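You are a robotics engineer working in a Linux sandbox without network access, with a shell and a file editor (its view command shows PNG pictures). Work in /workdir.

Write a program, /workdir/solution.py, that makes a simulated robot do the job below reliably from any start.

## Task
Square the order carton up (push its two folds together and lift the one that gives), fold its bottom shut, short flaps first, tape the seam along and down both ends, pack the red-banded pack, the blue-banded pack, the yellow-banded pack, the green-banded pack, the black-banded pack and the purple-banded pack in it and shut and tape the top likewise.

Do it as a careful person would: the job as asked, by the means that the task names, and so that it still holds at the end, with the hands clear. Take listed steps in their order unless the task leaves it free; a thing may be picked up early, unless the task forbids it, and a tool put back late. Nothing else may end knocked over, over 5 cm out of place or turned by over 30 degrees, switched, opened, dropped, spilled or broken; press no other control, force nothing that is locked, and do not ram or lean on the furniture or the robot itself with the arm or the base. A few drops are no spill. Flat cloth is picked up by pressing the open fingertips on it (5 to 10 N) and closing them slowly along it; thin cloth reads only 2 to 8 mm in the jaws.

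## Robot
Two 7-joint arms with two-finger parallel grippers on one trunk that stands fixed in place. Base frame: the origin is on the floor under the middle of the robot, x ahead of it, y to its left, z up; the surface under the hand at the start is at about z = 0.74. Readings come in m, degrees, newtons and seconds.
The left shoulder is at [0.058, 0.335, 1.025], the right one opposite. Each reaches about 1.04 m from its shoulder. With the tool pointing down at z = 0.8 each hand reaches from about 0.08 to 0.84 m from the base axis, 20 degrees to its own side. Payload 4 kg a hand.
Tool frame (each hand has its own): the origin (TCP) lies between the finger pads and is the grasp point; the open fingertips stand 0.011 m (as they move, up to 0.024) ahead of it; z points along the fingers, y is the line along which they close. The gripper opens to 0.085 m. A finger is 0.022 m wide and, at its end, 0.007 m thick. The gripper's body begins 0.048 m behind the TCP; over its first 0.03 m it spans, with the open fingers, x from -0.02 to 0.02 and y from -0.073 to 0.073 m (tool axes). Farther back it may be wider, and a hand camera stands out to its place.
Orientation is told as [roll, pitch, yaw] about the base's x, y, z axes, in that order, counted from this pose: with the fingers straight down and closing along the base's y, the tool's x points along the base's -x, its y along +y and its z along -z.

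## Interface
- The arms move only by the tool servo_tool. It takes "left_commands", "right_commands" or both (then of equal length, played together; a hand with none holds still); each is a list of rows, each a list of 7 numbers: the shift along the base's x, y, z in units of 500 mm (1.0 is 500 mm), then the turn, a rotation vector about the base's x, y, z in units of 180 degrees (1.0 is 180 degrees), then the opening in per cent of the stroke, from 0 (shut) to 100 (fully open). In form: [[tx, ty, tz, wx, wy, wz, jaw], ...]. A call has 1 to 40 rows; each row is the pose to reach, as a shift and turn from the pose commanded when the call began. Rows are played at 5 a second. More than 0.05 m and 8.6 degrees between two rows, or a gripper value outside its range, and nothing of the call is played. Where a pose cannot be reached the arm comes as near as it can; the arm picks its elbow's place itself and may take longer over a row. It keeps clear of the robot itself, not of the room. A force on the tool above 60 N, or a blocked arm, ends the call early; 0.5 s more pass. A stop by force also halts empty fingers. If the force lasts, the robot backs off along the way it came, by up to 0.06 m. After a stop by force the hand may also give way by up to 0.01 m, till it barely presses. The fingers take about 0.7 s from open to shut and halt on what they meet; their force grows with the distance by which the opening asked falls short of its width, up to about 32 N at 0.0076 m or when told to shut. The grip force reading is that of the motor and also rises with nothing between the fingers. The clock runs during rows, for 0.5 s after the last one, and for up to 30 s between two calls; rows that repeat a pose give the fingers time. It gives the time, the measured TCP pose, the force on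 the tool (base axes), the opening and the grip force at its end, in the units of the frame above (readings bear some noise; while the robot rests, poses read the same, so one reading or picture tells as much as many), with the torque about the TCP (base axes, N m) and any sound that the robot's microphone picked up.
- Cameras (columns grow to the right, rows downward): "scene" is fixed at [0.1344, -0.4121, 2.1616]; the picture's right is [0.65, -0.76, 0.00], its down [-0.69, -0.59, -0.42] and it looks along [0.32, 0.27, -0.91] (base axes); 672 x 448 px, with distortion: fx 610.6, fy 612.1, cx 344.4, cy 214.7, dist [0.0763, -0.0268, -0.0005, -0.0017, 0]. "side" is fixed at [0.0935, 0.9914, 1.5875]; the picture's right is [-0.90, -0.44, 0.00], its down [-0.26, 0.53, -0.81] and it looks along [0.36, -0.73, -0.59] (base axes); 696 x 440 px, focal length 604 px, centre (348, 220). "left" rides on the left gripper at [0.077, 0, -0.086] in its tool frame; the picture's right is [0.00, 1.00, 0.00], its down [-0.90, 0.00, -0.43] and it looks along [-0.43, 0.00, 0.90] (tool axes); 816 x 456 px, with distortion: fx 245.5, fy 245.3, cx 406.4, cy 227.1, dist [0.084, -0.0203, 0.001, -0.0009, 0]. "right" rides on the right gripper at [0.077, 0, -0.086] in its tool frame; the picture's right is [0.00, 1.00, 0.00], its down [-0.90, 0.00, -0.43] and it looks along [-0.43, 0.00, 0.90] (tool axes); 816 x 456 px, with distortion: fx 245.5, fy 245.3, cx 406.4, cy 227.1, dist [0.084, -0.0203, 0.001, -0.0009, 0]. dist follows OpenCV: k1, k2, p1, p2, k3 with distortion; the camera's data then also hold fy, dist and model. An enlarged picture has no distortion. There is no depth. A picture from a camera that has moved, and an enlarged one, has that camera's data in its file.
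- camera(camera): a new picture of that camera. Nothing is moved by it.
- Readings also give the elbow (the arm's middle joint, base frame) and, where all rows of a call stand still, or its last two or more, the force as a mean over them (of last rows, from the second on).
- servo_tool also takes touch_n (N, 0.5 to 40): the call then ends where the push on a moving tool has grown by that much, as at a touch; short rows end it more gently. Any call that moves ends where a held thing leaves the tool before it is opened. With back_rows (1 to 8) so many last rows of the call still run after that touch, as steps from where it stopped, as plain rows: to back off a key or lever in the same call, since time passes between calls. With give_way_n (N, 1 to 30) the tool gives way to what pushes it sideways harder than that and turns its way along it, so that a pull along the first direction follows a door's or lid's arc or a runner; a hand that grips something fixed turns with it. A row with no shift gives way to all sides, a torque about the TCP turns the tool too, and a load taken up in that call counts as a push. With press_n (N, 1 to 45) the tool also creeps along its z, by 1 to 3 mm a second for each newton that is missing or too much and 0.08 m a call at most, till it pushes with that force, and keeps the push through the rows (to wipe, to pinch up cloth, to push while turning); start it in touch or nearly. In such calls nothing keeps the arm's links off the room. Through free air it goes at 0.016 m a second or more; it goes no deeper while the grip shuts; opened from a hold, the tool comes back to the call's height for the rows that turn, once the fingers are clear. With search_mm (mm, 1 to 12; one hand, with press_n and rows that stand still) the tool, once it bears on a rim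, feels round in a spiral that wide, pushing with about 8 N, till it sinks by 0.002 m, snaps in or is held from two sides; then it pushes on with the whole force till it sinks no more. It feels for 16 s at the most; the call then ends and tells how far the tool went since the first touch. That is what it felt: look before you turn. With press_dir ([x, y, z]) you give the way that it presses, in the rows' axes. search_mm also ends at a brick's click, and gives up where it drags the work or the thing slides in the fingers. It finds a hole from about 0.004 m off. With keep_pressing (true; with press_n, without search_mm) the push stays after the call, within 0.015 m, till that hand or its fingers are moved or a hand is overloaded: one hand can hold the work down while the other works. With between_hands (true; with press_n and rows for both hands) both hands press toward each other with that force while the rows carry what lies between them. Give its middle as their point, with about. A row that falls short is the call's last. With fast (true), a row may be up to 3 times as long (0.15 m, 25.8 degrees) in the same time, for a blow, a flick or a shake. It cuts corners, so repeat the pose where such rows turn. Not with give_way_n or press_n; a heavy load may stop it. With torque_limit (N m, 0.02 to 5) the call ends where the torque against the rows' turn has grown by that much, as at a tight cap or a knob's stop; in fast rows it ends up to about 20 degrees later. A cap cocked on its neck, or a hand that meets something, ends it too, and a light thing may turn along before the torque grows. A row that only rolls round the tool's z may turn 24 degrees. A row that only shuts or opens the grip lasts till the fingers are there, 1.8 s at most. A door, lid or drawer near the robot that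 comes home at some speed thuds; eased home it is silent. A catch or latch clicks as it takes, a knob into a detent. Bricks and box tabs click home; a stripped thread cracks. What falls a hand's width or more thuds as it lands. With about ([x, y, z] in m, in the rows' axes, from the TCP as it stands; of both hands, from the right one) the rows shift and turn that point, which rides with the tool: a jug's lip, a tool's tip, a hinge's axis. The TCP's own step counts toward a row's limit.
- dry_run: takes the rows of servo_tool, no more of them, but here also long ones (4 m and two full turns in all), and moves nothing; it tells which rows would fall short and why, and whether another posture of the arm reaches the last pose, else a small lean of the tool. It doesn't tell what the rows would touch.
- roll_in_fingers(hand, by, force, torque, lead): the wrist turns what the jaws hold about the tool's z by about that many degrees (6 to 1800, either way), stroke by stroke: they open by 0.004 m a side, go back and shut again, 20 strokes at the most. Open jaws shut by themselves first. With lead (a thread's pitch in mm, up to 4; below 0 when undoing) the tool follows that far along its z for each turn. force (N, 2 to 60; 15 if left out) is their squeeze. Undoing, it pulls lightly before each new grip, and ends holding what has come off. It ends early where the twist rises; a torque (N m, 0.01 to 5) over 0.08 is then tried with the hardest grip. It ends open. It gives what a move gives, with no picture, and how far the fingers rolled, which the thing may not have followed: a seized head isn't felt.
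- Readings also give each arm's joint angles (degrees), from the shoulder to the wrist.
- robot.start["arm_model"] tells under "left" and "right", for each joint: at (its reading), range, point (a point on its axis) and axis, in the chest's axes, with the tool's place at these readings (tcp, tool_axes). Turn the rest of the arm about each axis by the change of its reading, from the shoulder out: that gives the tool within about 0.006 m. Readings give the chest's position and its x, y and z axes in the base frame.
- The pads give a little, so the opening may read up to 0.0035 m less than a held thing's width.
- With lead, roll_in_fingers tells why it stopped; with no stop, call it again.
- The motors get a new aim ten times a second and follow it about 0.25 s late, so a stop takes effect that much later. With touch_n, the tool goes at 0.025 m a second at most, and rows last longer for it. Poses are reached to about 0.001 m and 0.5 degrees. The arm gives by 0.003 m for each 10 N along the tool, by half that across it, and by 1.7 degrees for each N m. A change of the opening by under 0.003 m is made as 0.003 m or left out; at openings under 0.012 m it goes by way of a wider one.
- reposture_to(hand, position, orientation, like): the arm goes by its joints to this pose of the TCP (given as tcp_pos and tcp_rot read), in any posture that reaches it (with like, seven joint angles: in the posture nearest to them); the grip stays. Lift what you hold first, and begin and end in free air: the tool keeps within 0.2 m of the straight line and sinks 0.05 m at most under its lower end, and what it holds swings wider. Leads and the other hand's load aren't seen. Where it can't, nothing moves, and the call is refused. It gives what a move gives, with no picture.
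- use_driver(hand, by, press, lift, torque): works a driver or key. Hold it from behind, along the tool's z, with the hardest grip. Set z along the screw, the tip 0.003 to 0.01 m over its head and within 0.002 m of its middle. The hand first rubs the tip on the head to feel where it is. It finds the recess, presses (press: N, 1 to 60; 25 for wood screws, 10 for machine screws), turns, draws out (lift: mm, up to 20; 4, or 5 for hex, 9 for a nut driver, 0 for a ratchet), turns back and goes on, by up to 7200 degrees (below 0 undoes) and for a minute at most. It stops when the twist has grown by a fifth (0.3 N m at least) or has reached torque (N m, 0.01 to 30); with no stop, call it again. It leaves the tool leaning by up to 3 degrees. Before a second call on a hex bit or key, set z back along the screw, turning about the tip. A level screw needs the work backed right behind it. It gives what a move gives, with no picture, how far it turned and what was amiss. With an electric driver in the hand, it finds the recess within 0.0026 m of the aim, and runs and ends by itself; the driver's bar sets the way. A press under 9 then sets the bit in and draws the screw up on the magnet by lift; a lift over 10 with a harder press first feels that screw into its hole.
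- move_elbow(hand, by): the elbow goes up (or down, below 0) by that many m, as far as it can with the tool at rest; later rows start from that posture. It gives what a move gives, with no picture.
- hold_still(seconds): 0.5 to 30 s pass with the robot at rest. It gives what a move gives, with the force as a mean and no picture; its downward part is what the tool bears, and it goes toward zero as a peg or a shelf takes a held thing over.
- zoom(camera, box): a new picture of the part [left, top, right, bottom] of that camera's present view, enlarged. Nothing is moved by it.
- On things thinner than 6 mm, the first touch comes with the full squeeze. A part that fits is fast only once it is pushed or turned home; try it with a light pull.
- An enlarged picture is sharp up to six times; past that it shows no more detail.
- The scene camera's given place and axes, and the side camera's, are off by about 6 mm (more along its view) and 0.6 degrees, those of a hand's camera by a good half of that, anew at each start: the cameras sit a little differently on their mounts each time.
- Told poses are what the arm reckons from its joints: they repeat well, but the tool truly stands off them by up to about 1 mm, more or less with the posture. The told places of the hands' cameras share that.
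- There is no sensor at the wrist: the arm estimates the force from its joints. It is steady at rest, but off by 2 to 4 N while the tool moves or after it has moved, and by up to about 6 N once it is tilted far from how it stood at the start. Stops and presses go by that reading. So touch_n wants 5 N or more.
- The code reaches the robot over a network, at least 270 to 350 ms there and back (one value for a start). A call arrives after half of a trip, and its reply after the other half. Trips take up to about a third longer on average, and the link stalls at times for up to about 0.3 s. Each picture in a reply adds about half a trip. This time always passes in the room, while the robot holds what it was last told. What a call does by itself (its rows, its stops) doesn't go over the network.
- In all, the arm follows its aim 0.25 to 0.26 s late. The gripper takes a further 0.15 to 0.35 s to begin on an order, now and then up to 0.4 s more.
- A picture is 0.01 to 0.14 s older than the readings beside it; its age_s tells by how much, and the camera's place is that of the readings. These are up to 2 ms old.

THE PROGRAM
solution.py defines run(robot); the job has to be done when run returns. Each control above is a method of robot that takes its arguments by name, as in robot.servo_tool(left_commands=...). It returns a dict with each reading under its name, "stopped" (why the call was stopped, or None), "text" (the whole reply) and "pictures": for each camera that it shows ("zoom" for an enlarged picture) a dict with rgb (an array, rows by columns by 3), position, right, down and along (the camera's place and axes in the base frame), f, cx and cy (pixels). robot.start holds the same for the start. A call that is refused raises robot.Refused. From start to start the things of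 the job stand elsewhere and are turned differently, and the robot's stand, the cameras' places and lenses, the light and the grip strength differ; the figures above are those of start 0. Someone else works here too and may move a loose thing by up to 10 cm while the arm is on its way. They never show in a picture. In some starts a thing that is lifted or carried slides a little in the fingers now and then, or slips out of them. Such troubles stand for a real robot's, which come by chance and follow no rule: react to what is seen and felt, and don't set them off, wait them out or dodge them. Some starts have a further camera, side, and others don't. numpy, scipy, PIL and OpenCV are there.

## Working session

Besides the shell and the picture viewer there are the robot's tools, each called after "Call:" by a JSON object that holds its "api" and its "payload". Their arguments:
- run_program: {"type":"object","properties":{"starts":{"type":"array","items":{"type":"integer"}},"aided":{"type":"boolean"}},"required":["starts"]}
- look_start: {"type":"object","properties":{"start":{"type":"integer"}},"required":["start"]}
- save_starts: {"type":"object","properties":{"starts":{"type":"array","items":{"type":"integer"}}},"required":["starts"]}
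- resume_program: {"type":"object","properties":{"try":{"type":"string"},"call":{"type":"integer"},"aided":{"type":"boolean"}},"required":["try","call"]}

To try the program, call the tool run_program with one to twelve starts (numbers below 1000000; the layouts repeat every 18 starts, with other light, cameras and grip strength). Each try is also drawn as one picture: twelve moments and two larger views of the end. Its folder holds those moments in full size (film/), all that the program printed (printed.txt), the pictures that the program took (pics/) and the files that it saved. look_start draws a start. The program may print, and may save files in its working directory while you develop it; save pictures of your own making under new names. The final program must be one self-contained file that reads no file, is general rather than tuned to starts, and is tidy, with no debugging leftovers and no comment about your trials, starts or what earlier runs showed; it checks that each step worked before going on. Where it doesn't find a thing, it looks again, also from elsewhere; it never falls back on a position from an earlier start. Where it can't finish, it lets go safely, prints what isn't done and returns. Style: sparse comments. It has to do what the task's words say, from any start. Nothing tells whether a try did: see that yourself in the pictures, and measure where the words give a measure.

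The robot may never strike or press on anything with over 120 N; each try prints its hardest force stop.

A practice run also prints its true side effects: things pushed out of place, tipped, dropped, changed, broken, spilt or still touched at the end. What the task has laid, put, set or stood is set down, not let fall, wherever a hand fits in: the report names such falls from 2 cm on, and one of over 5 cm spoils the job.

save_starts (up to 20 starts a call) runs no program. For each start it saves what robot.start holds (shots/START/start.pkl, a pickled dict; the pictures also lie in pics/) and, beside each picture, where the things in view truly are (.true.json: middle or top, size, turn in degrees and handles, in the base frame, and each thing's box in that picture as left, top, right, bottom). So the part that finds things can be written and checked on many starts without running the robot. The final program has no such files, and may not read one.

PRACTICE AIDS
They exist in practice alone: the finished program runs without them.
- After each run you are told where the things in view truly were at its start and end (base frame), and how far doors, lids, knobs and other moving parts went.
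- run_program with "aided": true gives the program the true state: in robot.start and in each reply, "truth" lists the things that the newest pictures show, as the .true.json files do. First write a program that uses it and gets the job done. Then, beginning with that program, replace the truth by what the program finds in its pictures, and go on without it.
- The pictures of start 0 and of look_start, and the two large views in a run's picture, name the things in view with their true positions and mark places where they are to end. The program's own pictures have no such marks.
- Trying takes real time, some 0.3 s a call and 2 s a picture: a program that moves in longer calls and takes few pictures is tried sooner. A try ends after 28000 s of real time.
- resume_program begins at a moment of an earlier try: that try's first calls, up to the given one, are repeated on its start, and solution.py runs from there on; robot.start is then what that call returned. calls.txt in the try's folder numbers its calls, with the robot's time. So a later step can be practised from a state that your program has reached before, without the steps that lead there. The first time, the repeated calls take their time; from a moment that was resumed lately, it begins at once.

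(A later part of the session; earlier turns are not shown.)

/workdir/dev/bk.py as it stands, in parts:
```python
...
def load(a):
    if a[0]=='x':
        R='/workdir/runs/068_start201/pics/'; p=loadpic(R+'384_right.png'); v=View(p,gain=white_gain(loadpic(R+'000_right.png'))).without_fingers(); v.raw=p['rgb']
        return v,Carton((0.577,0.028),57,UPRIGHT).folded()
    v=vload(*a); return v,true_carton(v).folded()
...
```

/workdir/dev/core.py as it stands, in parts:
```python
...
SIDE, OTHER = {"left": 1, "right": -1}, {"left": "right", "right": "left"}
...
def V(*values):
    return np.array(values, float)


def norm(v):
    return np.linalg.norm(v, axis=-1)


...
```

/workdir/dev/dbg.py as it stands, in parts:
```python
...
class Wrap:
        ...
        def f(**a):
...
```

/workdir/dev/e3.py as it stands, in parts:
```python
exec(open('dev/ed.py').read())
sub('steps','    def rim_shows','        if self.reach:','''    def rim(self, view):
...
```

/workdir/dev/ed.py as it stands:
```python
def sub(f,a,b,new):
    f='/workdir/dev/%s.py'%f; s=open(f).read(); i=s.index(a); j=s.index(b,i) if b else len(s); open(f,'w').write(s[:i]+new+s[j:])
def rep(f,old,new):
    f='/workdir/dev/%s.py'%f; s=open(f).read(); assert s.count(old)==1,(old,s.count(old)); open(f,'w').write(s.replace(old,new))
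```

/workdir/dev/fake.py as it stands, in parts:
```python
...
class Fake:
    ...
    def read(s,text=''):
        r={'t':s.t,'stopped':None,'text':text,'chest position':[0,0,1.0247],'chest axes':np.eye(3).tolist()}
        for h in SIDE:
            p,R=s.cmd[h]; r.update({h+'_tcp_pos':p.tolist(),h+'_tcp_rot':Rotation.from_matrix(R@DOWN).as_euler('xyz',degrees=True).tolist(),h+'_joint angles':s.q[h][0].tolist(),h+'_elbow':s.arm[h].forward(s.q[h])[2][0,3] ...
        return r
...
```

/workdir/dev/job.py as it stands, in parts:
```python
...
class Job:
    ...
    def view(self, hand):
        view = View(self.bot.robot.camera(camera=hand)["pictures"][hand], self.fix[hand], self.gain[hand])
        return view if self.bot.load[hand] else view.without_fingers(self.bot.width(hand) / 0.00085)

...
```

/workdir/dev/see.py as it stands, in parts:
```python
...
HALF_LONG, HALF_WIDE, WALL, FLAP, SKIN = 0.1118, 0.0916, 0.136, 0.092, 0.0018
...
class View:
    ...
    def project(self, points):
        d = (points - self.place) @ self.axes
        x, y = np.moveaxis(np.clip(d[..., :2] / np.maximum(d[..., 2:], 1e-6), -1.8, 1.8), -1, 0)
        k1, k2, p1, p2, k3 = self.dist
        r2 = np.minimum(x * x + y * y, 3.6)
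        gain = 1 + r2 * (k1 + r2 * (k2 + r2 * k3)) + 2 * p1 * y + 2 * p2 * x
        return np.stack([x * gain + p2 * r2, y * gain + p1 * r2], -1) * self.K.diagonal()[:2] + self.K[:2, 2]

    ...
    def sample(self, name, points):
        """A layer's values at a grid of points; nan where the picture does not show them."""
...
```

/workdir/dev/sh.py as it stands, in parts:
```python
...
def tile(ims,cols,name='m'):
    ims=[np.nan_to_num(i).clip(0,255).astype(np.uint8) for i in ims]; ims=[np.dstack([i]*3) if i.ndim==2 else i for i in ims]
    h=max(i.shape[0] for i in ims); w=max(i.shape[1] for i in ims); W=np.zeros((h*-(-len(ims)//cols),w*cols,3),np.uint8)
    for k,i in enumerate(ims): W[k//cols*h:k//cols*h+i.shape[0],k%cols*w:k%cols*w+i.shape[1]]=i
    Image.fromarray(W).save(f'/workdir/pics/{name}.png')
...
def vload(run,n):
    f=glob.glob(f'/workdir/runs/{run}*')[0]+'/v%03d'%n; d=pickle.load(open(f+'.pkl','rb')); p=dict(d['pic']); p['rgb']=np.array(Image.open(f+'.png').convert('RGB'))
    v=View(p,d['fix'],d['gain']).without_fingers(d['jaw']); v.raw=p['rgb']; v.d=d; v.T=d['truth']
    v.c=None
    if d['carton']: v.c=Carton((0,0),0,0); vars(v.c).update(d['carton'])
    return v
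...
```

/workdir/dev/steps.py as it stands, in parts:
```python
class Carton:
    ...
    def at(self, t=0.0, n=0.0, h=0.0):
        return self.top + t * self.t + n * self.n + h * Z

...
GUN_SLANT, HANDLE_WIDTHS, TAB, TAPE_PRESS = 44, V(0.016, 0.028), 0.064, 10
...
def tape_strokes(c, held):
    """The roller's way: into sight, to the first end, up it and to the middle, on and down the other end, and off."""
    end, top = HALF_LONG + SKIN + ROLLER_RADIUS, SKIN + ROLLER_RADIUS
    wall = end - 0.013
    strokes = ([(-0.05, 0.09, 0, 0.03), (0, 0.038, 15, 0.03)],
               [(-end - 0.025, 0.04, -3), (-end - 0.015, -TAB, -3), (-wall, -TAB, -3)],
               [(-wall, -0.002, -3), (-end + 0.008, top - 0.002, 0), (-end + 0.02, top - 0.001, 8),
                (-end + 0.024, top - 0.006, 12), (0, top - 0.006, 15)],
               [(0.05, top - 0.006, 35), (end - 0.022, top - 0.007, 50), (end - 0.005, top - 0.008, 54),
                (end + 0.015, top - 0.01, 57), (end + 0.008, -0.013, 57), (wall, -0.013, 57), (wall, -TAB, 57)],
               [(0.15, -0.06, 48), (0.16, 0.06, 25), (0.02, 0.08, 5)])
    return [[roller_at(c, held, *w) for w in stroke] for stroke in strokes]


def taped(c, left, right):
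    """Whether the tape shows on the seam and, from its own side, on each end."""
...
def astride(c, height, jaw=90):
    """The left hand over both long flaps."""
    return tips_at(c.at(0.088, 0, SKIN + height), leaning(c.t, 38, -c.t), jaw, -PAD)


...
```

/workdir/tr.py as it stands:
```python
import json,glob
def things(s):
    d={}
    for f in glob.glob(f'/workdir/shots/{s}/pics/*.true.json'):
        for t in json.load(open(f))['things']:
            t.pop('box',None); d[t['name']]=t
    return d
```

```bash
cd /workdir && python3 - <<'E'
exec(open('dev/ed.py').read())
sub('steps',"               [(0.05, top - 0.006, 35)","               [(0.15, -0.06, 48)","""               [(end - 0.022, top - 0.006, 18), (end - 0.002, top + 0.005, 38), (end + 0.015, top, 57),
                (end + 0.008, -0.01, 57), (wall, -0.01, 57), (wall, -TAB, 57)],
""")
E
sed -n '/^def tape_strokes/,/^def astride/p' dev/steps.py; cat dev/bt.py; cat > dev/bt2.py <<'E'
exec(open('/workdir/dev/sh.py').read())
for d in sorted(sum([glob.glob('/workdir/runs/'+p) for p in sys.argv[1:]],[])):
    ns=[int(f[-7:-4]) for f in sorted(glob.glob(d+'/v*.pkl')) if pickle.load(open(f,'rb'))['by']=='tape_holds']
    for a,b_ in zip(ns[::2],ns[1::2]):
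        l,r=vload(d.split('/')[-1],a),vload(d.split('/')[-1],b_); c=l.c
        end,down=HALF_LONG+SKIN,np.arange(0,-0.061,-0.004); out=[]
        for points,views in (([c.at(-end,0,h) for h in down[::-1]],[r]),([c.at(t,0,SKIN) for t in np.linspace(-0.112,0.112,57)],(l,r)),([c.at(end,0,h) for h in down],[l])):
            w=np.array([v.sample("warmth",np.array(points)[:,None]+V(-0.045,0,0.045)[:,None]*c.n) for v in views])
            w=np.fmax.reduce(w[...,1]-w[...,::2].mean(2)); out.append(''.join('?' if np.isnan(x) else '.' if x<0.1 else str(min(9,int(x*10))) for x in w))
        print(d[-12:-9],d[-3:],*out)
E
python3 dev/bt2.py '074*' '076*' '08[12]*'
```

```text
def tape_strokes(c, held):
    """The roller's way: into sight, to the first end, up it and to the middle, on and down the other end, and off."""
    end, top = HALF_LONG + SKIN + ROLLER_RADIUS, SKIN + ROLLER_RADIUS
    wall = end - 0.013
    strokes = ([(-0.05, 0.09, 0, 0.03), (0, 0.038, 15, 0.03)],
               [(-end - 0.025, 0.04, -3), (-end - 0.015, -TAB, -3), (-wall, -TAB, -3)],
               [(-wall, -0.002, -3), (-end + 0.008, top - 0.002, 0), (-end + 0.02, top - 0.001, 8),
                (-end + 0.024, top - 0.006, 12), (0, top - 0.006, 15)],
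               [(end - 0.022, top - 0.006, 18), (end - 0.002, top + 0.005, 38), (end + 0.015, top, 57),
                (end + 0.008, -0.01, 57), (wall, -0.01, 57), (wall, -TAB, 57)],
               [(0.15, -0.06, 48), (0.16, 0.06, 25), (0.02, 0.08, 5)])
    return [[roller_at(c, held, *w) for w in stroke] for stroke in strokes]


def taped(c, left, right):
    """Whether the tape shows on the seam and, from its own side, on each end."""
    end, down = HALF_LONG + SKIN, np.linspace(-0.016, -0.046, 11)
    for points, views in (([c.at(t, 0, SKIN) for t in np.linspace(-0.1, 0.1, 21)], (left, right)),
                          ([c.at(end, 0, h) for h in down], [left]), ([c.at(-end, 0, h) for h in down], [right])):
        warmth = np.array([v.sample("warmth", np.array(points)[:, None] + V(-0.045, 0, 0.045)[:, None] * c.n) for v in views])
        if np.mean(np.fmax.reduce(warmth[..., 1] - warmth[..., ::2].mean(2)) > 0.18) < 0.85:
            return False
    return True


def astride(c, height, jaw=90):
exec(open('/workdir/dev/sh.py').read())
np.set_printoptions(precision=1)
rows=[]
for d in sorted(sum([glob.glob('/workdir/runs/'+p) for p in sys.argv[1:]],[])):
    for f in sorted(glob.glob(d+'/v*.pkl')):
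        D=pickle.load(open(f,'rb'))
        if not D['by'].startswith('tape_holds'): continue
        v=vload(d.split('/')[-1],int(f[-7:-4])); top,wall=taped(v.c,v,SIDE[D['hand']])
        rows.append((d[-3:]+':'+f[-7:-4],D['hand'][0],top,wall))
pickle.dump(rows,open('/tmp/bt.pkl','wb'))
for h in 'lr':
    R=[r for r in rows if r[1]==h]; print(h,len(R))
    for k in (2,3): print(np.nanpercentile([r[k] for r in R],(15,50),axis=0)[:,::2])
    print('top low',[(r[0],int(100*np.mean(r[2]>0.2))) for r in R if np.mean(r[2]>0.2)<0.9])
    print('wall low',[(r[0],int(100*np.mean(r[3]>0.2))) for r in R if np.mean(r[3]>0.2)<0.9])
```

```bash
cd /workdir && sed -i "s/\['by'\]=='tape_holds'/['by'].startswith('tape_holds')/" dev/bt2.py; python3 dev/bt2.py '074*' '076*' '08[12]*'
```

```text
074 212 233333333333444. 35655555555555555555555566666566665565655541...........11 ................
074 212 1333333333333341 35555555555554555555555555556555555555555531..........111 ................
074 212 333333444344444. 4555555555555555555555556666656666565556552....1.......11 ................
074 212 2333333444444441 25555555555555555555555555555555555555555532............1 ................
074 212 2333333433444441 35555555555555555555555555555555555555555531............. ................
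074 212 2333333434444442 25555555555555555555555555655556666665566541............. ................
074 212 .233433343444445 145555555555555555555555555555555555555555421..........11 ................
074 212 233343344444445. 355555555555555555555555555555655665566556565556555555655 1...............
074 213 44444444444544.. 145655556655555556666656556666666666665666666666555666656 655555555555454.
074 213 44444444444442.. 555555555555555555555555565555655556666556655555555555554 3665656555665551
074 227 54445445556543.. 355555555555555566566566666666666666666666666666666666545 66666665656553..
074 227 3444444444433... 555544444444444555555555555555555555555555555555555555556 566655556555553.
074 229 233333333333332. 455555555555555555555555566666666666666666666666566666665 544344444444442.
074 229 333333344443.... 344555555555555555555555555555555556655556655566555556652 544444444444443.
076 214 333333333333433. 455555555555555555555555555555666555566666655555666666558 544444444444441.
076 214 4433444444443... 665555555555555555555555555555555655555555565556656666676 644444444544542.
076 215 444544544444443. 555555555555555555556655555655656655666666666666666655465 555555555443....
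076 215 454445544455.... 455554555555555555555555555555555555566556555555555655556 5555565555552...
076 216 444444444433434. 245555555555555556656555566666666666666666666666666666555 433332232333232.
076 217 1223333333334432 466555555555555555555555566666666666666666666666656656665 533333333344443.
076 217 12344333333433.. 124455555555555555555555555555555555555555555555655556668 555555555545554.
076 219 344434333333333. 456555555555555555555566556566666666666666666666666666645 655555555555541.
076 219 24444444444443.. 345555555555555555555555555555555666666656665666655555655 755555555555553.
076 220 345455554545545. 144555555555555555555555555555555556555555555555555555666 5655455455554541
076 220 2444444554454331 124454555555555555555555555555555555555555555555555555544 3555555555555552
076 221 354445555555551. 4555642....................244566666666666666666666666666 76553...........
076 221 144455555555555. 3466654111.1.111.....11.1.1234466666666666666666666666655 675552..........
076 221 44554555555554.. 555665555555655566666666566666666666666666666666666666665 6554............
076 221 .345554555555553 246555555555555656555655666666666666666666666656566666655 676553..........
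076 221 44455555544554.. 555666655555655566666666666666666666666666666666666666576 75651...........
076 221 1454444555545554 247566665666566655566666666666666666666666666666666666657 476652..........
076 221 45555555555555.. 555666556665556666666666666666666666666666666666666666574 75561...........
076 221 13444555554555.. 246556555555556556666556566666666666666666666666666666665 675653..........
076 221 444444445543.... 555666665556566665666666666666666666666666666666666667664 7665............
076 221 145555555555555. 246566665556665555566665666666666666666666666666666666665 575652..........
076 221 444454545554.... 555566555555665556666666666666666666666666666666666667665 7654............
076 223 244444444554554. 556665555566666666666666666666666666666666666666666666665 6666666666666651
076 223 3444444444444452 134555555555555555555555555666666666666666666666666666654 666666666666664.
076 224 444444544444434. 245555555555555555666556666656656666666666666666666666667 4444433444444431
076 224 344334544444431. 355555555555555555555555555555555566665656565655565556655 4556545454455542
076 225 443443333333334. 245555555555555555555555565566666666666666666666666666547 433333443444441.
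076 225 4444444445444... 565555555555555555555555555555555555555556655556555556566 655554555555553.
076 228 244444443334334. 345555555555555665666566556665666665556666665665666566555 545454555544454.
076 228 3444444444444... 234555555555555555555655555555666566555566565665555556663 455455555655443.
076 230 233333333333333. 466655555555555555555555656556666666666666666665566555655 544444444444444.
076 230 23333333333431.. .13444455555555555555555555555555555555555555555555555657 5445444544455441
081 221 455545555555551. 466566555556666666665666666666666666666666666666666666575 765565555555442.
081 221 444445444454.... 234555555555555555565666666666666666666666666665666666655 765556656655552.
081 235 22322222332334.. 466555555555555555555555566555666666666666665666556556566 33333333333341..
081 235 3333333333333... 134555555555555555555555555555555555555555555565565556676 655555555555551.
081 238 355555555555555. 555555555555555555555555566566666666666666666666666666545 44444444444442..
081 238 34444444444441.. 345555555555555555555555555555555555555555555555555566666 64554444455554..
081 240 1333333333344442 46532.................................................... ................
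081 240 1333333333344433 455421.......1...............11.......................... ................
081 240 33333333344431.. 65321.................................................11. ................
081 240 .....12222223233 32355431................................................. ................
081 240 2222222333331... 676655555555555555565566666665666666666666656556565421... ................
082 221 344545544555552. 355566655566666666666666666666666666666666666666666666665 7555555555454431
082 227 34444444444441.. 355555555555555555566666666666666666666666666666666666655 76666666665553..
082 240 1333333334444442 3555555555555555555555665665666666655666566655521........ .....34555544541
```

```bash
cd /workdir && cat > dev/bt3.py <<'E'
exec(open('/workdir/dev/sh.py').read())
ims=[]
for d in sorted(sum([glob.glob('/workdir/runs/'+p) for p in sys.argv[2:]],[])):
    ns=[int(f[-7:-4]) for f in sorted(glob.glob(d+'/v*.pkl')) if pickle.load(open(f,'rb'))['by'].startswith('tape_holds')]
    for n in ns:
        v=vload(d.split('/')[-1],n); c=v.c
        if v.d['hand'][0] not in sys.argv[1]: continue
        u=v.project(c.at(SIDE[v.d['hand']]*0.1135)[None])[0].astype(int)
        im=cv2.resize(v.raw[max(0,u[1]-45):u[1]+45,u[0]-60:u[0]+60],None,fx=2.5,fy=2.5,interpolation=cv2.INTER_CUBIC); cv2.putText(im,d[-3:]+' %d'%n+v.d['hand'][0],(2,12),0,0.45,(255,255,0),1); ims.append(im)
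tile(ims,4)
E
python3 dev/bt3.py r 076_start215 081_start221 076_start230 082_start227 082_start221
```

```text
(no output)
```

View /workdir/pics/m.png

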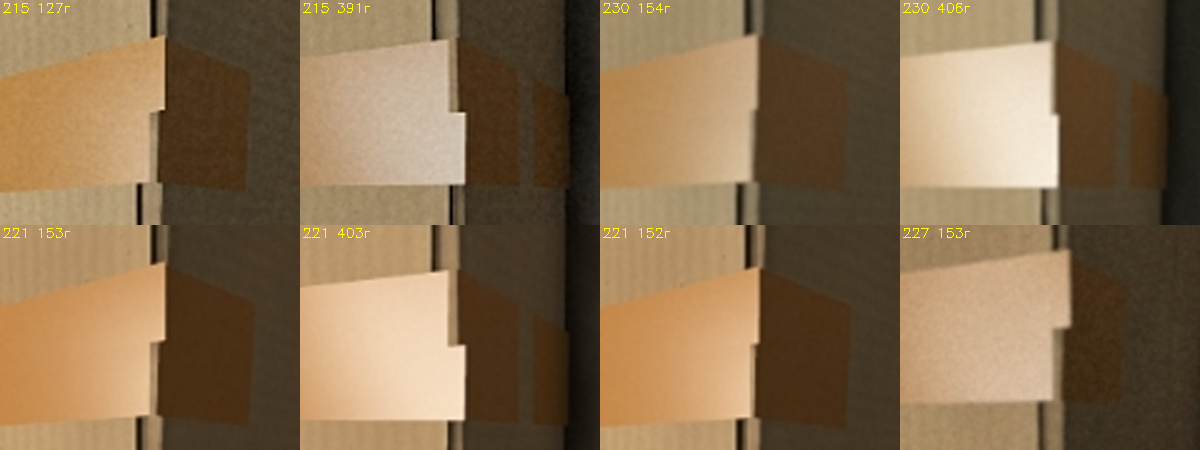

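```bash
cd /workdir && python3 - <<'E'
exec(open('dev/ed.py').read())
sub('steps',"def taped(c","def astride(",'''def taped(c, left, right):
    """Whether the tape shows without a gap on the seam and, from its own side, on each end."""
    end = HALF_LONG + SKIN
    for first, last, views in ((c.at(-0.102, 0, SKIN), c.at(0.108, 0, SKIN), (left, right)),
                               (c.at(end, 0, -0.006), c.at(end, 0, -0.044), [left]),
                               (c.at(-end, 0, -0.016), c.at(-end, 0, -0.046), [right])):
        points = np.linspace(first, last, int(norm(last - first) / 0.0035))[:, None] + V(-0.045, 0, 0.045)[:, None] * c.n
        warmth = np.array([view.sample("warmth", points) for view in views])
        if np.sum(~(np.fmax.reduce(warmth[..., 1] - warmth[..., ::2].mean(2)) > 0.16)) > 2:
            return False
    return True


''')
E
cat >> dev/bt2.py <<'E'
        print('   ',taped(c,l,r))
E
python3 dev/bt2.py '074*' '076*' '08[12]*' | paste - - | awk '{print $2 ":" substr($NF,1,1)}' | tr '\n' ' '; ./mk2 - 0 6
```

```text
212:F 212:F 212:F 212:F 212:F 212:F 212:F 212:F 213:T 213:T 227:T 227:T 229:T 229:T 214:T 214:T 215:T 215:T 216:T 217:T 217:T 219:T 219:T 220:T 220:T 221:F 221:F 221:F 221:F 221:F 221:F 221:F 221:F 221:F 221:F 221:F 223:T 223:T 224:T 224:T 225:T 225:T 228:T 228:T 230:T 230:T 221:T 221:T 235:T 235:T 238:T 238:T 240:F 240:F 240:F 240:F 240:F 221:T 227:T 240:F 
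```

Call:
{"api": "run_program", "payload": {"starts": [240,235,36,18], "aided": true}}

```text
start 240: the program ran to its end; ended at 331 s after 104 calls; force stops 0; side effects: none; picture: runs/084_start240/film.png
truly, at the start (base frame, m): order carton middle [0.535, 0.097, 0.742], turned -85.0 degrees; red-banded pack middle [0.404, 0.358, 0.765], turned 6.0 degrees; order carton inside top [0.473, 0.091, 0.833], turned -85.0 degrees; blue-banded pack middle [0.492, 0.326, 0.765], turned 0.0 degrees; yellow-banded pack middle [0.575, 0.322, 0.765], turned 2.0 degrees; green-banded pack middle [0.707, 0.309, 0.765], turned -2.0 degrees; black-banded pack middle [0.472, -0.497, 0.765], turned 95.0 degrees; purple-banded pack middle [0.758, -0.469, 0.765], turned 72.0 degrees; order carton back bottom flap middle [0.438, -0.093, 0.752], turned to 0.0 degrees (shut 90.0, open 0.0); order carton back wall middle [0.552, -0.082, 0.752], turned to 178.0 degrees (shut 90.0, open 0.0); order carton left bottom flap middle [0.423, 0.107, 0.749], turned to 0.0 degrees (shut 90.0, open 0.0); order carton left wall middle [0.533, 0.117, 0.749], turned to 2.0 degrees (shut 90.0, open 0.0); order carton front bottom flap middle [0.421, 0.086, 0.742], turned to 0.0 degrees (shut 90.0, open 0.0); order carton back top flap middle [0.665, -0.072, 0.752], turned to 0.0 degrees (shut 90.0, open 0.0); order carton left top flap middle [0.642, 0.127, 0.749], turned to 0.0 degrees (shut 90.0, open 0.0); red tape gun middle [0.588, -0.32, 0.769], turned -2.0 degrees
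truly, at the end (base frame, m): order carton middle [0.578, 0.082, 0.742], turned -91.0 degrees; red-banded pack middle [0.404, 0.358, 0.765], turned 6.0 degrees; order carton inside top [0.516, 0.083, 0.833], turned -91.0 degrees; blue-banded pack middle [0.492, 0.326, 0.765], turned 0.0 degrees; yellow-banded pack middle [0.575, 0.332, 0.765], turned 1.0 degrees; green-banded pack middle [0.707, 0.309, 0.765], turned -2.0 degrees; black-banded pack middle [0.472, -0.497, 0.765], turned 95.0 degrees; purple-banded pack middle [0.758, -0.469, 0.765], turned 72.0 degrees; red tape gun middle [0.588, -0.32, 0.769], turned -2.0 degrees; order carton back bottom flap middle [0.463, -0.072, 0.835], turned to -0.0 degrees (shut 90.0, open 0.0); order carton left bottom flap middle [0.469, 0.116, 0.79], turned to 0.0 degrees (shut 90.0, open 0.0); order carton right bottom flap middle [0.467, -0.105, 0.787], turned to -0.0 degrees (shut 90.0, open 0.0); order carton back wall middle [0.577, -0.074, 0.835], turned to 150.1 degrees (shut 90.0, open 0.0); order carton left wall middle [0.579, 0.115, 0.79], turned to 29.9 degrees (shut 90.0, open 0.0); order carton right wall middle [0.576, -0.107, 0.787], turned to 29.9 degrees (shut 90.0, open 0.0); order carton front bottom flap middle [0.464, 0.083, 0.742], turned to 0.1 degrees (shut 90.0, open 0.0)
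truly, parts that move: order carton back bottom flap turns from 90 (shut) to 0 (open) degrees: 0 at the start, 0 to 0 on the way, -0 at the end; order carton back wall turns from 90 (shut) to 0 (open) degrees: 178 at the start, 150.1 to 178 on the way, 150.1 at the end; order carton left bottom flap turns from 90 (shut) to 0 (open) degrees: 0 at the start, 0 to 0 on the way, 0 at the end; order carton left wall turns from 90 (shut) to 0 (open) degrees: 2 at the start, 2 to 29.9 on the way, 29.9 at the end; order carton front bottom flap turns from 90 (shut) to 0 (open) degrees: 0 at the start, 0 to 0.1 on the way, 0.1 at the end; order carton back top flap turns from 90 (shut) to 0 (open) degrees: 0 at the start, 0 to 0 on the way, -0 at the end; order carton left top flap turns from 90 (shut) to 0 (open) degrees: 0 at the start, 0 to 0 on the way, 0 at the end; order carton front top flap turns from 90 (shut) to 0 (open) degrees: 0 at the start, 0 to 0.1 on the way, 0.1 at the end
GAVE UP square the carton
1@20 troubles 6

start 235: the program ran to its end; ended at 528 s after 172 calls; force stops 0; side effects: none; picture: runs/084_start235/film.png
truly, at the start (base frame, m): order carton middle [0.495, 0.07, 0.742], turned -90.0 degrees; red-banded pack middle [0.357, 0.326, 0.765], turned 0.0 degrees; order carton inside top [0.433, 0.07, 0.833], turned -90.0 degrees; blue-banded pack middle [0.442, 0.326, 0.765], turned 0.0 degrees; yellow-banded pack middle [0.527, 0.326, 0.765], turned 0.0 degrees; green-banded pack middle [0.612, 0.326, 0.765], turned 0.0 degrees; black-banded pack middle [0.415, -0.46, 0.765], turned 90.0 degrees; purple-banded pack middle [0.625, -0.46, 0.765], turned 90.0 degrees; order carton back wall middle [0.495, -0.11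, 0.752], turned to 178.0 degrees (shut 90.0, open 0.0); order carton back bottom flap middle [0.381, -0.11, 0.752], turned to 0.0 degrees (shut 90.0, open 0.0); order carton back top flap middle [0.609, -0.11, 0.752], turned to 0.0 degrees (shut 90.0, open 0.0); order carton left wall middle [0.495, 0.09, 0.749], turned to 2.0 degrees (shut 90.0, open 0.0); order carton front bottom flap middle [0.381, 0.07, 0.742], turned to 0.0 degrees (shut 90.0, open 0.0); order carton left bottom flap middle [0.385, 0.09, 0.749], turned to 0.0 degrees (shut 90.0, open 0.0); order carton left top flap middle [0.605, 0.09, 0.749], turned to 0.0 degrees (shut 90.0, open 0.0); order carton front top flap middle [0.609, 0.07, 0.742], turned to 0.0 degrees (shut 90.0, open 0.0)
truly, at the end (base frame, m): order carton middle [0.487, 0.007, 0.899], turned -40.0 degrees; red-banded pack middle [0.357, 0.326, 0.765], turned 0.0 degrees; order carton inside top [0.545, 0.078, 0.961], turned -40.0 degrees; blue-banded pack middle [0.442, 0.326, 0.765], turned 0.0 degrees; yellow-banded pack middle [0.527, 0.326, 0.765], turned 0.0 degrees; green-banded pack middle [0.612, 0.326, 0.765], turned 0.0 degrees; black-banded pack middle [0.415, -0.46, 0.765], turned 90.0 degrees; purple-banded pack middle [0.625, -0.46, 0.765], turned 90.0 degrees; order carton left bottom flap middle [0.496, 0.117, 0.963], turned to 89.9 degrees (shut 90.0, open 0.0); order carton right bottom flap middle [0.6, 0.035, 0.963], turned to 89.9 degrees (shut 90.0, open 0.0); order carton right wall middle [0.634, 0.004, 0.899], turned to 87.9 degrees (shut 90.0, open 0.0); order carton front bottom flap middle [0.516, 0.042, 0.967], turned to 90.2 degrees (shut 90.0, open 0.0); order carton left wall middle [0.462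, 0.147, 0.899], turned to 87.9 degrees (shut 90.0, open 0.0); order carton back bottom flap middle [0.58, 0.109, 0.967], turned to 90.2 degrees (shut 90.0, open 0.0); order carton back wall middle [0.609, 0.144, 0.899], turned to 92.1 degrees (shut 90.0, open 0.0); order carton right top flap middle [0.634, 0.004, 0.789], turned to -0.0 degrees (shut 90.0, open 0.0)
truly, parts that move: order carton back wall turns from 90 (shut) to 0 (open) degrees: 178 at the start, 45 to 178 on the way, 92.1 at the end; order carton back bottom flap turns from 90 (shut) to 0 (open) degrees: 0 at the start, 0 to 90.3 on the way, 90.2 at the end; order carton back top flap turns from 90 (shut) to 0 (open) degrees: 0 at the start, 0 to 1.8 on the way, 1.8 at the end; order carton left wall turns from 90 (shut) to 0 (open) degrees: 2 at the start, 2 to 135 on the way, 87.9 at the end; order carton front bottom flap turns from 90 (shut) to 0 (open) degrees: 0 at the start, 0 to 90.4 on the way, 90.2 at the end; order carton left bottom flap turns from 90 (shut) to 0 (open) degrees: 0 at the start, -0.2 to 99.7 on the way, 89.9 at the end; order carton left top flap turns from 90 (shut) to 0 (open) degrees: 0 at the start, 0 to 0 on the way, -0 at the end; order carton front top flap turns from 90 (shut) to 0 (open) degrees: 0 at the start, -0.2 to 0.8 on the way, 0.6 at the end
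5@92 troubles 0

start 36: the program ran to its end; ended at 484 s after 154 calls; force stops 0; side effects: none; picture: runs/084_start36/film.png
truly, at the start (base frame, m): order carton middle [0.595, 0.02, 0.742], turned -90.0 degrees; red-banded pack middle [0.457, 0.276, 0.765], turned 0.0 degrees; order carton inside top [0.533, 0.02, 0.833], turned -90.0 degrees; blue-banded pack middle [0.542, 0.276, 0.765], turned 0.0 degrees; yellow-banded pack middle [0.627, 0.276, 0.765], turned 0.0 degrees; green-banded pack middle [0.712, 0.276, 0.765], turned 0.0 degrees; black-banded pack middle [0.515, -0.51, 0.765], turned 90.0 degrees; purple-banded pack middle [0.725, -0.51, 0.765], turned 90.0 degrees; order carton back bottom flap middle [0.481, -0.16, 0.752], turned to 0.0 degrees (shut 90.0, open 0.0); order carton back wall middle [0.595, -0.16, 0.752], turned to 178.0 degrees (shut 90.0, open 0.0); order carton front bottom flap middle [0.481, 0.02, 0.742], turned to 0.0 degrees (shut 90.0, open 0.0); order carton left bottom flap middle [0.485, 0.04, 0.749], turned to 0.0 degrees (shut 90.0, open 0.0); order carton left wall middle [0.595, 0.04, 0.749], turned to 2.0 degrees (shut 90.0, open 0.0); order carton back top flap middle [0.709, -0.16, 0.752], turned to 0.0 degrees (shut 90.0, open 0.0); red tape gun middle [0.594, -0.374, 0.769], turned 0.0 degrees
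truly, at the end (base frame, m): order carton middle [0.535, -0.037, 0.899], turned -37.0 degrees; red-banded pack middle [0.457, 0.276, 0.765], turned 0.0 degrees; order carton inside top [0.591, 0.036, 0.961], turned -37.0 degrees; blue-banded pack middle [0.542, 0.276, 0.765], turned 0.0 degrees; yellow-banded pack middle [0.627, 0.276, 0.765], turned 0.0 degrees; green-banded pack middle [0.712, 0.276, 0.765], turned 0.0 degrees; black-banded pack middle [0.515, -0.51, 0.765], turned 90.0 degrees; purple-banded pack middle [0.725, -0.51, 0.765], turned 90.0 degrees; order carton right bottom flap middle [0.646, -0.004, 0.963], turned to 89.9 degrees (shut 90.0, open 0.0); order carton left bottom flap middle [0.539, 0.074, 0.963], turned to 89.9 degrees (shut 90.0, open 0.0); order carton front bottom flap middle [0.563, 0.0, 0.967], turned to 90.2 degrees (shut 90.0, open 0.0); order carton right wall middle [0.682, -0.033, 0.899], turned to 88.2 degrees (shut 90.0, open 0.0); order carton left wall middle [0.504, 0.102, 0.899], turned to 88.2 degrees (shut 90.0, open 0.0); order carton back bottom flap middle [0.623, 0.07, 0.967], turned to 90.2 degrees (shut 90.0, open 0.0); order carton back wall middle [0.651, 0.106, 0.899], turned to 91.8 degrees (shut 90.0, open 0.0); order carton right top flap middle [0.682, -0.033, 0.789], turned to -0.0 degrees (shut 90.0, open 0.0)
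truly, parts that move: order carton back bottom flap turns from 90 (shut) to 0 (open) degrees: 0 at the start, 0 to 90.3 on the way, 90.2 at the end; order carton back wall turns from 90 (shut) to 0 (open) degrees: 178 at the start, 45 to 178 on the way, 91.8 at the end; order carton front bottom flap turns from 90 (shut) to 0 (open) degrees: 0 at the start, 0 to 90.4 on the way, 90.2 at the end; order carton left bottom flap turns from 90 (shut) to 0 (open) degrees: 0 at the start, -0.4 to 100.2 on the way, 89.9 at the end; order carton left wall turns from 90 (shut) to 0 (open) degrees: 2 at the start, 2 to 135 on the way, 88.2 at the end; order carton back top flap turns from 90 (shut) to 0 (open) degrees: 0 at the start, 0 to 2.3 on the way, 2.3 at the end; order carton left top flap turns from 90 (shut) to 0 (open) degrees: 0 at the start, 0 to 0 on the way, -0 at the end; order carton front top flap turns from 90 (shut) to 0 (open) degrees: 0 at the start, -1.1 to 0.1 on the way, -0.1 at the end
5@93 troubles 0

start 18: the program ran to its end; ended at 498 s after 165 calls; force stops 0; side effects: none; picture: runs/084_start18/film.png
truly, at the start (base frame, m): order carton middle [0.595, 0.02, 0.742], turned -90.0 degrees; red-banded pack middle [0.457, 0.276, 0.765], turned 0.0 degrees; order carton inside top [0.533, 0.02, 0.833], turned -90.0 degrees; blue-banded pack middle [0.542, 0.276, 0.765], turned 0.0 degrees; yellow-banded pack middle [0.627, 0.276, 0.765], turned 0.0 degrees; green-banded pack middle [0.712, 0.276, 0.765], turned 0.0 degrees; black-banded pack middle [0.514, -0.51, 0.765], turned 90.0 degrees; purple-banded pack middle [0.724, -0.51, 0.765], turned 90.0 degrees; order carton back bottom flap middle [0.481, -0.16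, 0.752], turned to 0.0 degrees (shut 90.0, open 0.0); order carton back wall middle [0.595, -0.16, 0.752], turned to 178.0 degrees (shut 90.0, open 0.0); order carton front bottom flap middle [0.481, 0.02, 0.742], turned to 0.0 degrees (shut 90.0, open 0.0); order carton left bottom flap middle [0.485, 0.04, 0.749], turned to 0.0 degrees (shut 90.0, open 0.0); order carton left wall middle [0.595, 0.04, 0.749], turned to 2.0 degrees (shut 90.0, open 0.0); green hose plug middle [0.475, 0.567, 0.748], turned -180.0 degrees; order carton back top flap middle [0.709, -0.16, 0.752], turned to 0.0 degrees (shut 90.0, open 0.0); red tape gun middle [0.594, -0.375, 0.769], turned 0.0 degrees
truly, at the end (base frame, m): order carton middle [0.531, -0.038, 0.899], turned -39.0 degrees; red-banded pack middle [0.457, 0.276, 0.765], turned 0.0 degrees; order carton inside top [0.589, 0.034, 0.961], turned -39.0 degrees; blue-banded pack middle [0.542, 0.276, 0.765], turned 0.0 degrees; yellow-banded pack middle [0.627, 0.276, 0.765], turned 0.0 degrees; green-banded pack middle [0.712, 0.276, 0.765], turned 0.0 degrees; black-banded pack middle [0.514, -0.51, 0.765], turned 90.0 degrees; purple-banded pack middle [0.724, -0.51, 0.765], turned 90.0 degrees; order carton left bottom flap middle [0.538, 0.072, 0.963], turned to 89.9 degrees (shut 90.0, open 0.0); order carton right bottom flap middle [0.644, -0.008, 0.963], turned to 89.9 degrees (shut 90.0, open 0.0); order carton front bottom flap middle [0.56, -0.002, 0.967], turned to 90.2 degrees (shut 90.0, open 0.0); order carton right wall middle [0.679, -0.038, 0.899], turned to 87.9 degrees (shut 90.0, open 0.0); order carton left wall middle [0.504, 0.102, 0.899], turned to 87.9 degrees (shut 90.0, open 0.0); order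 carton back bottom flap middle [0.622, 0.066, 0.967], turned to 90.2 degrees (shut 90.0, open 0.0); order carton back wall middle [0.651, 0.101, 0.899], turned to 92.1 degrees (shut 90.0, open 0.0); order carton right top flap middle [0.678, -0.038, 0.789], turned to -0.0 degrees (shut 90.0, open 0.0)
truly, parts that move: order carton back bottom flap turns from 90 (shut) to 0 (open) degrees: 0 at the start, -0.2 to 90.3 on the way, 90.2 at the end; order carton back wall turns from 90 (shut) to 0 (open) degrees: 178 at the start, 45 to 178 on the way, 92.1 at the end; order carton front bottom flap turns from 90 (shut) to 0 (open) degrees: 0 at the start, -0.5 to 90.4 on the way, 90.2 at the end; order carton left bottom flap turns from 90 (shut) to 0 (open) degrees: 0 at the start, -0.3 to 99.1 on the way, 89.9 at the end; order carton left wall turns from 90 (shut) to 0 (open) degrees: 2 at the start, 2 to 135 on the way, 87.9 at the end; order carton back top flap turns from 90 (shut) to 0 (open) degrees: 0 at the start, 0 to 2 on the way, 2 at the end; order carton left top flap turns from 90 (shut) to 0 (open) degrees: 0 at the start, 0 to 0 on the way, -0 at the end; order carton front top flap turns from 90 (shut) to 0 (open) degrees: 0 at the start, -0.1 to 1.2 on the way, 1.2 at the end
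5@90 troubles 0
```

```bash
cd /workdir; for r in 235 36 18; do echo == $r; ./lg 084_start$r | sed -n '/roller/,$p' | grep -E "^(mid|second|wall|far)|ROLLER|snap|roller" | cut -c1-150 | sed 's/| l \[.*\] w[0-9]* | r/r/' | sed 1,2d | cut -c1-60 | paste -s -d' '; done; python3 dev/bt2.py '084*'; ./lg 084_start240 | cut -c1-170 | head -70
```

```text
== 235
mid 10.3 #138 r [ 525 88 1183] F[ 3. -2.2 8.9] w22  ROLLER along -3 height 13 lean 16.4 carton dt -1 dn 1 tilt  second #145 r [ 325 259 1089] F[-1.4 -3. 0.3] w22  ROLLER along 136 height -17 lean 56.0 carton dt -0 dn 2 til wall #149 r [ 337 247 1089] F[-4.2 3. -1.2] w22  ROLLER along 125 height -21 lean 54.9 carton dt -3 dn 1 til far #151 r [ 337 247 1035] F[-2.8 2.8 1.6] w22  ROLLER along 125 height -74 lean 54.8 carton dt -3 dn 2 til  #155 servo heard: snap
== 36
mid 9.6 #126 r [ 576 46 1179] F[ 1. -1.7 3.9] w22  ROLLER along -7 height 13 lean 16.5 carton dt 1 dn -1 tilt  second #133 r [ 370 205 1083] F[-2.3 -0.3 -3.2] w22  ROLLER along 132 height -20 lean 56.4 carton dt 1 dn -1 til wall #137 r [ 382 196 1083] F[-7.7 4.1 -3.3] w22  ROLLER along 124 height -26 lean 54.3 carton dt -2 dn -1 ti far #139 r [ 382 195 1030] F[-7.3 3. -2. ] w22  ROLLER along 124 height -79 lean 54.3 carton dt -2 dn -1 ti  #143 servo heard: snap
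== 18
mid 10.3 #135 r [ 569 43 1176] F[ 1.2 -0.1 5.7] w22  ROLLER along -4 height 13 lean 16.5 carton dt -1 dn 1 tilt  second #143 r [ 371 208 1082] F[-0.3 1. -6. ] w22  ROLLER along 132 height -19 lean 56.8 carton dt -1 dn 0 til wall #147 r [ 384 197 1083] F[-4.8 3. -6.7] w22  ROLLER along 125 height -25 lean 54.2 carton dt -5 dn 2 til far #149 r [ 384 197 1029] F[-3.7 3.3 -5.1] w22  ROLLER along 124 height -77 lean 54.8 carton dt -5 dn 2 til  #153 servo heard: snap
/08 t18 4443444444444... 555555555555555565556556656666666666666666666666666666697 422222222223221.
    True
084 235 222333222323333. 466655555555555555555555566566666666666666666655566556555 432233333333331.
    True
/08 t36 1221112222222232 456566665665666666666666666666666666666666666666666666654 533333333333231.
    True
--- 084_start240
== 0 look over the table #0 t0
 wall -0.602 spot [0.5805 0.035 ] scores 77 77 83 91 96 94 95 89 97
== 1 square the carton #20 t53
 see #23 l:flat [0.548 0.006] 5/0.0 (63) err [ 5.2 -1. ] 0.4
 see #24 l:flat [0.545 0.009] 5/0.0 (62) err [2. 2.2] 0.4
sq #25 | l [527 211 955] F[ 1.2 -1.6 1.2] w68 | r [ 565 -193 949] F[ 0.4 -1.3 0.4] w85
sq #26 | l [528 200 835] F[0.4 0.8 0.3] w68 | r [ 562 -163 830] F[ 0.5 -0.1 0.1] w85
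sq #27 | l [525 232 759] F[ 0.9 -1.7 -1.3] w68 | r [ 567 -219 769] F[ 0.6 -1. -0.2] w47
sq #28 | l [528 216 758] F[ 1.1 15.6 1.2] w69 | r [ 568 -201 818] F[ 1.4 -13.7 1.1] w47
 moved #29 order ca [0.578, 0.082, 0.742] -91.0 0
press 0.1 #35
TROUBLE the carton has not opened square:1310 open_up:1343 require:36
at #36 | l [580 339 974] F[ 1.2 -1. 0.8] w68 | r [ 580 -106 1036] F[-0.3 1. -0.5] w46
 see #44 l:flat [ 0.502 -0.034] -1/0.0 (40) err [-74.8 -25.5] 0.1
 see #48 l:flat [ 0.501 -0.424] -0/0.0 (64) err [ -75.5 -415.9] 1.0
 see #51 l:flat [ 0.501 -0.43 ] -0/0.0 (51) err [ -75.6 -421.7] 0.8
TROUBLE the right arm finds no clear way at open_up:1322: bad 0/29 square:1310 open_up:1322 reach:1799
at #54 | l [ 501 -226 955] F[ 3. -1.2 0.3] w68 | r [ 420 -340 1060] F[ 0.1 -0.3 0.5] w85
 see #62 l:flat [ 0.502 -0.429] -0/0.0 (52) err [ -74.9 -421.2] 0.5
TROUBLE the right arm finds no clear way at open_up:1322: bad 0/29 square:1310 open_up:1322 reach:1799
at #65 | l [ 503 -226 955] F[ 3.1 0.3 -0.8] w68 | r [ 420 -340 1060] F[ 0.3 -0.2 -0.2] w85
 see #73 l:flat [ 0.502 -0.429] -1/0.0 (51) err [ -74.8 -421.3] 0.4
TROUBLE the right arm finds no clear way at open_up:1322: bad 0/29 square:1310 open_up:1322 reach:1799
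at #76 | l [ 503 -226 955] F[ 3.1 -0.5 -0.2] w68 | r [ 420 -340 1060] F[-0.2 0.1 -0.4] w85
 see #84 l:flat [ 0.501 -0.429] -0/0.0 (51) err [ -75.5 -421.4] 0.8
TROUBLE the right arm finds no clear way at open_up:1322: bad 0/29 square:1310 open_up:1322 reach:1799
at #87 | l [ 501 -226 955] F[0.1 0.6 0.2] w68 | r [ 420 -340 1060] F[ 0. -0.5 -1.1] w85
 see #95 l:flat [ 0.501 -0.429] -0/0.0 (51) err [ -75.2 -421. ] 0.7
TROUBLE the right arm finds no clear way at open_up:1322: bad 0/29 square:1310 open_up:1322 reach:1799
at #98 | l [ 502 -226 955] F[ 2.4 0.2 -1.9] w68 | r [ 420 -340 1060] F[-0.1 -1. -1.2] w85
GAVE UP
```

```bash
cd /workdir && ls runs/084_start240/*.png | tr '\n' ' '; ./lg 082_start240 | grep -E "^sq|^press" | cut -c1-150;  ./pv 084_start240 0.7 2 t036 t054 v044 t098
```

```text
runs/084_start240/film.png runs/084_start240/t036.png runs/084_start240/t054.png runs/084_start240/t065.png runs/084_start240/t076.png runs/084_start240/t087.png runs/084_start240/t098.png runs/084_start240/v001.png runs/084_start240/v002.png runs/084_start240/v006.png runs/084_start240/v008.png runs/084_start240/v010.png runs/084_start240/v015.png runs/084_start240/v017.png runs/084_start240/v019.png runs/084_start240/v023.png runs/084_start240/v024.png runs/084_start240/v044.png runs/084_start240/v048.png runs/084_start240/v051.png runs/084_start240/v062.png runs/084_start240/v073.png runs/084_start240/v084.png runs/084_start240/v095.png sq #25 | l [526 210 955] F[ 1.4 -1. -0.9] w68 | r [ 564 -194 949] F[ 0.6 -1. -0.5] w85
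sq #26 | l [528 200 835] F[ 1.6 -0.8 0.9] w68 | r [ 562 -164 830] F[ 0.4 -0.9 0.1] w85
sq #27 | l [525 232 758] F[ 2.7 -0.2 -0.5] w68 | r [ 567 -220 769] F[ 0.3 -0.7 -0.1] w47
sq #28 | l [528 216 758] F[-0.4 16.2 1.8] w69 | r [ 567 -202 818] F[ 2.1 -15.2 1. ] w47
press 11.6 #35
squeeze 8.4 #51 | l [547 155 876] F[ 0.3 7.3 -0.9] w52 | r [ 549 -117 876] F[ 0.3 -8. 0.8] w52
```

View /workdir/pics/m.png

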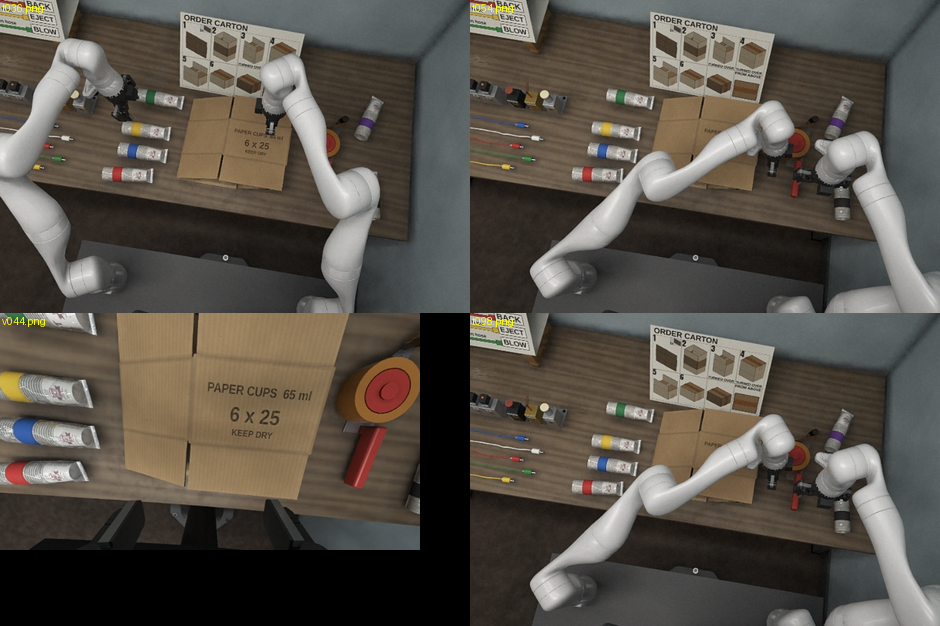

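```bash
cd /workdir && for d in runs/08[0124]_* runs/076_*; do echo -n "${d:5:3} ${d: -3} "; grep -E "spot|moved #.*order ca|^press" $d/log.txt | sed -n '1,/^press/p' | sed -E 's/.*spot (\[[^]]*\]).*/\1/; s/ *moved (#[0-9]*) order ca/\1/' | paste -s -d' '; done; sed -n '/^def tips_at/,/^def /p' dev/core.py; sed -n '/^def leaning/,/^def /p' dev/core.py; grep -n "^PAD\|PAD *[,=]" dev/core.py | head -3; sed -n 235,256p dev/core.py
```

```text
080 116 [0.585 0.03 ] #29 [0.588, -0.009, 0.742] -90.0 0 #31 [0.587, 0.01, 0.742] -90.0 0 press 10.6 #35
080 124 [0.585 0.03 ] #29 [0.584, -0.012, 0.742] -89.0 0 #31 [0.587, 0.01, 0.742] -90.0 0 press 13.3 #35
080 219 [0.585 0.03 ] #28 [0.587, -0.012, 0.742] -90.0 0 #30 [0.588, 0.009, 0.742] -90.0 0 press 14.7 #34
080 225 [0.585 0.03 ] #28 [0.585, -0.01, 0.742] -90.0 0 #30 [0.588, 0.012, 0.742] -90.0 0 press 12.1 #34
080 227 [0.585 0.03 ] #29 [0.586, -0.012, 0.742] -90.0 0 #31 [0.589, 0.012, 0.742] -90.0 0 press 10.1 #35
080 231 [0.585 0.03 ] #29 [0.586, -0.017, 0.742] -90.0 0 #31 [0.587, 0.011, 0.742] -90.0 0 press 12.1 #35
081 221 [0.585 0.03 ] #28 [0.587, -0.017, 0.742] -90.0 0 #30 [0.589, 0.011, 0.742] -90.0 0 press 11.1 #35
081 235 [0.5455 0.0738] #29 [0.549, 0.032, 0.742] -90.0 0 #31 [0.549, 0.054, 0.742] -90.0 0 press 10.6 #35
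081 238 [0.585 0.03 ] #28 [0.588, -0.006, 0.742] -90.0 0 #30 [0.59, 0.01, 0.742] -90.0 0 press 12.4 #34
081 240 [0.58   0.0356] #29 [0.578, -0.005, 0.742] -90.0 0 #31 [0.579, 0.018, 0.742] -90.0 0 press 11.9 #36
082 221 [0.585 0.03 ] #28 [0.589, -0.014, 0.742] -90.0 0 #30 [0.589, 0.01, 0.742] -90.0 0 press 12.5 #34
082 227 [0.585 0.03 ] #29 [0.586, -0.01, 0.742] -90.0 0 #31 [0.589, 0.012, 0.742] -90.0 0 press 11.3 #35
082 240 [0.5803 0.0352] #29 [0.578, -0.005, 0.742] -90.0 0 #31 [0.579, 0.017, 0.742] -90.0 0 press 11.6 #35
084 t18 [0.585 0.03 ] #29 [0.587, -0.012, 0.742] -90.0 0 #31 [0.588, 0.01, 0.742] -90.0 0 press 11.7 #35
084 235 [0.5454 0.074 ] #29 [0.548, 0.027, 0.742] -90.0 0 #31 [0.549, 0.054, 0.742] -90.0 0 press 12.1 #35
084 240 [0.5805 0.035 ] #29 [0.578, 0.082, 0.742] -91.0 0 press 0.1 #35
084 t36 [0.585 0.03 ] #29 [0.586, -0.008, 0.742] -90.0 0 #31 [0.587, 0.011, 0.742] -90.0 0 press 9.9 #36
076 214 [0.585 0.03 ] #29 [0.586, -0.014, 0.742] -90.0 0 #31 [0.587, 0.012, 0.742] -90.0 0 press 10.8 #36
076 215 [0.585 0.03 ] #27 [0.583, -0.009, 0.742] -90.0 0 #29 [0.585, 0.01, 0.742] -90.0 0 press 10.7 #33
076 216 [0.585 0.03 ] #29 [0.586, -0.006, 0.742] -90.0 0 #31 [0.586, 0.011, 0.742] -90.0 0 press 9.2 #36
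076 217 [0.5472 0.072 ] #29 [0.549, 0.027, 0.742] -90.0 0 #31 [0.55, 0.053, 0.742] -90.0 0 press 11.8 #36
076 219 [0.585 0.03 ] #28 [0.587, -0.013, 0.742] -90.0 0 #30 [0.588, 0.009, 0.742] -90.0 0 press 14.4 #35
076 220 [0.585 0.03 ] #29 [0.584, -0.021, 0.742] -90.0 0 #31 [0.585, 0.011, 0.742] -90.0 0 press 12.4 #36
076 221 [0.585 0.03 ] #28 [0.588, -0.021, 0.742] -90.0 0 #30 [0.59, 0.012, 0.742] -90.0 0 press 11.1 #35
076 223 [0.605 0.03 ] #28 [0.607, -0.015, 0.742] -90.0 0 #30 [0.608, 0.011, 0.742] -90.0 0 press 10.0 #35
076 224 [0.585 0.03 ] #29 [0.588, -0.013, 0.742] -90.0 0 #31 [0.589, 0.01, 0.742] -90.0 0 press 9.7 #36
076 225 [0.585 0.03 ] #28 [0.585, -0.016, 0.742] -90.0 0 #30 [0.586, 0.01, 0.742] -90.0 0 press 10.9 #35
076 228 [0.585 0.03 ] #29 [0.586, -0.015, 0.742] -90.0 0 #31 [0.587, 0.01, 0.742] -90.0 0 press 11.7 #36
076 230 [0.5433 0.0763] #29 [0.542, 0.033, 0.742] -90.0 0 #31 [0.544, 0.057, 0.742] -90.0 0 press 12.2 #36
def tips_at(point, R, jaw, x=0.0, y=0.0):
    """Waypoint that puts the place (x, y) of the fingertips' end on a point."""
    return point - R @ V(x, y, tip_length(jaw)), R, jaw


def shifted(waypoint, by):
def leaning(toward, degrees, camera=None):
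    s, c = sincos(degrees)
    return pointing(-toward * s - Z * c, toward if camera is None else camera)


def tip_length(jaw):
20:PAD = 0.011
    def force(self, hand):
        return V(*self.now[hand + "_ft_force"])

    def squeeze(self, line):
        return (self.force("left") - self.force("right")) @ line * np.sign(line[1]) / 2

    def width(self, hand):
        return self.now[hand + "_gripper_width"]

    def move(self, speed=0.2, turn=40, hold=0, touch=None, **paths):
        """Plays the hands' waypoints together; returns whether a touch ended them."""
        paths = {h: p if isinstance(p, list) else [p] for h, p in paths.items()}
        last, rows, q = dict(self.aim), {h: [] for h in SIDE}, {h: self.joints(h) for h in paths}
        for i in range(max(map(len, paths.values()))):
            goal = {h: paths[h][i] if i < len(paths.get(h, ())) else last[h] for h in SIDE}
            count, haste = max(steps_between(last[h], goal[h], speed / 5, turn / 5) for h in SIDE), 1
            for h in paths:
                for pose in between(last[h], goal[h], count):
                    before, q[h] = q[h], self.arm[h].solve(q[h], pose)[0]
                    haste = np.clip(abs(q[h] - before).max() / JOINT_STEP, haste, 4)
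            for h in SIDE:
                rows[h] += between(last[h], goal[h], int(np.ceil(count * haste)))
```

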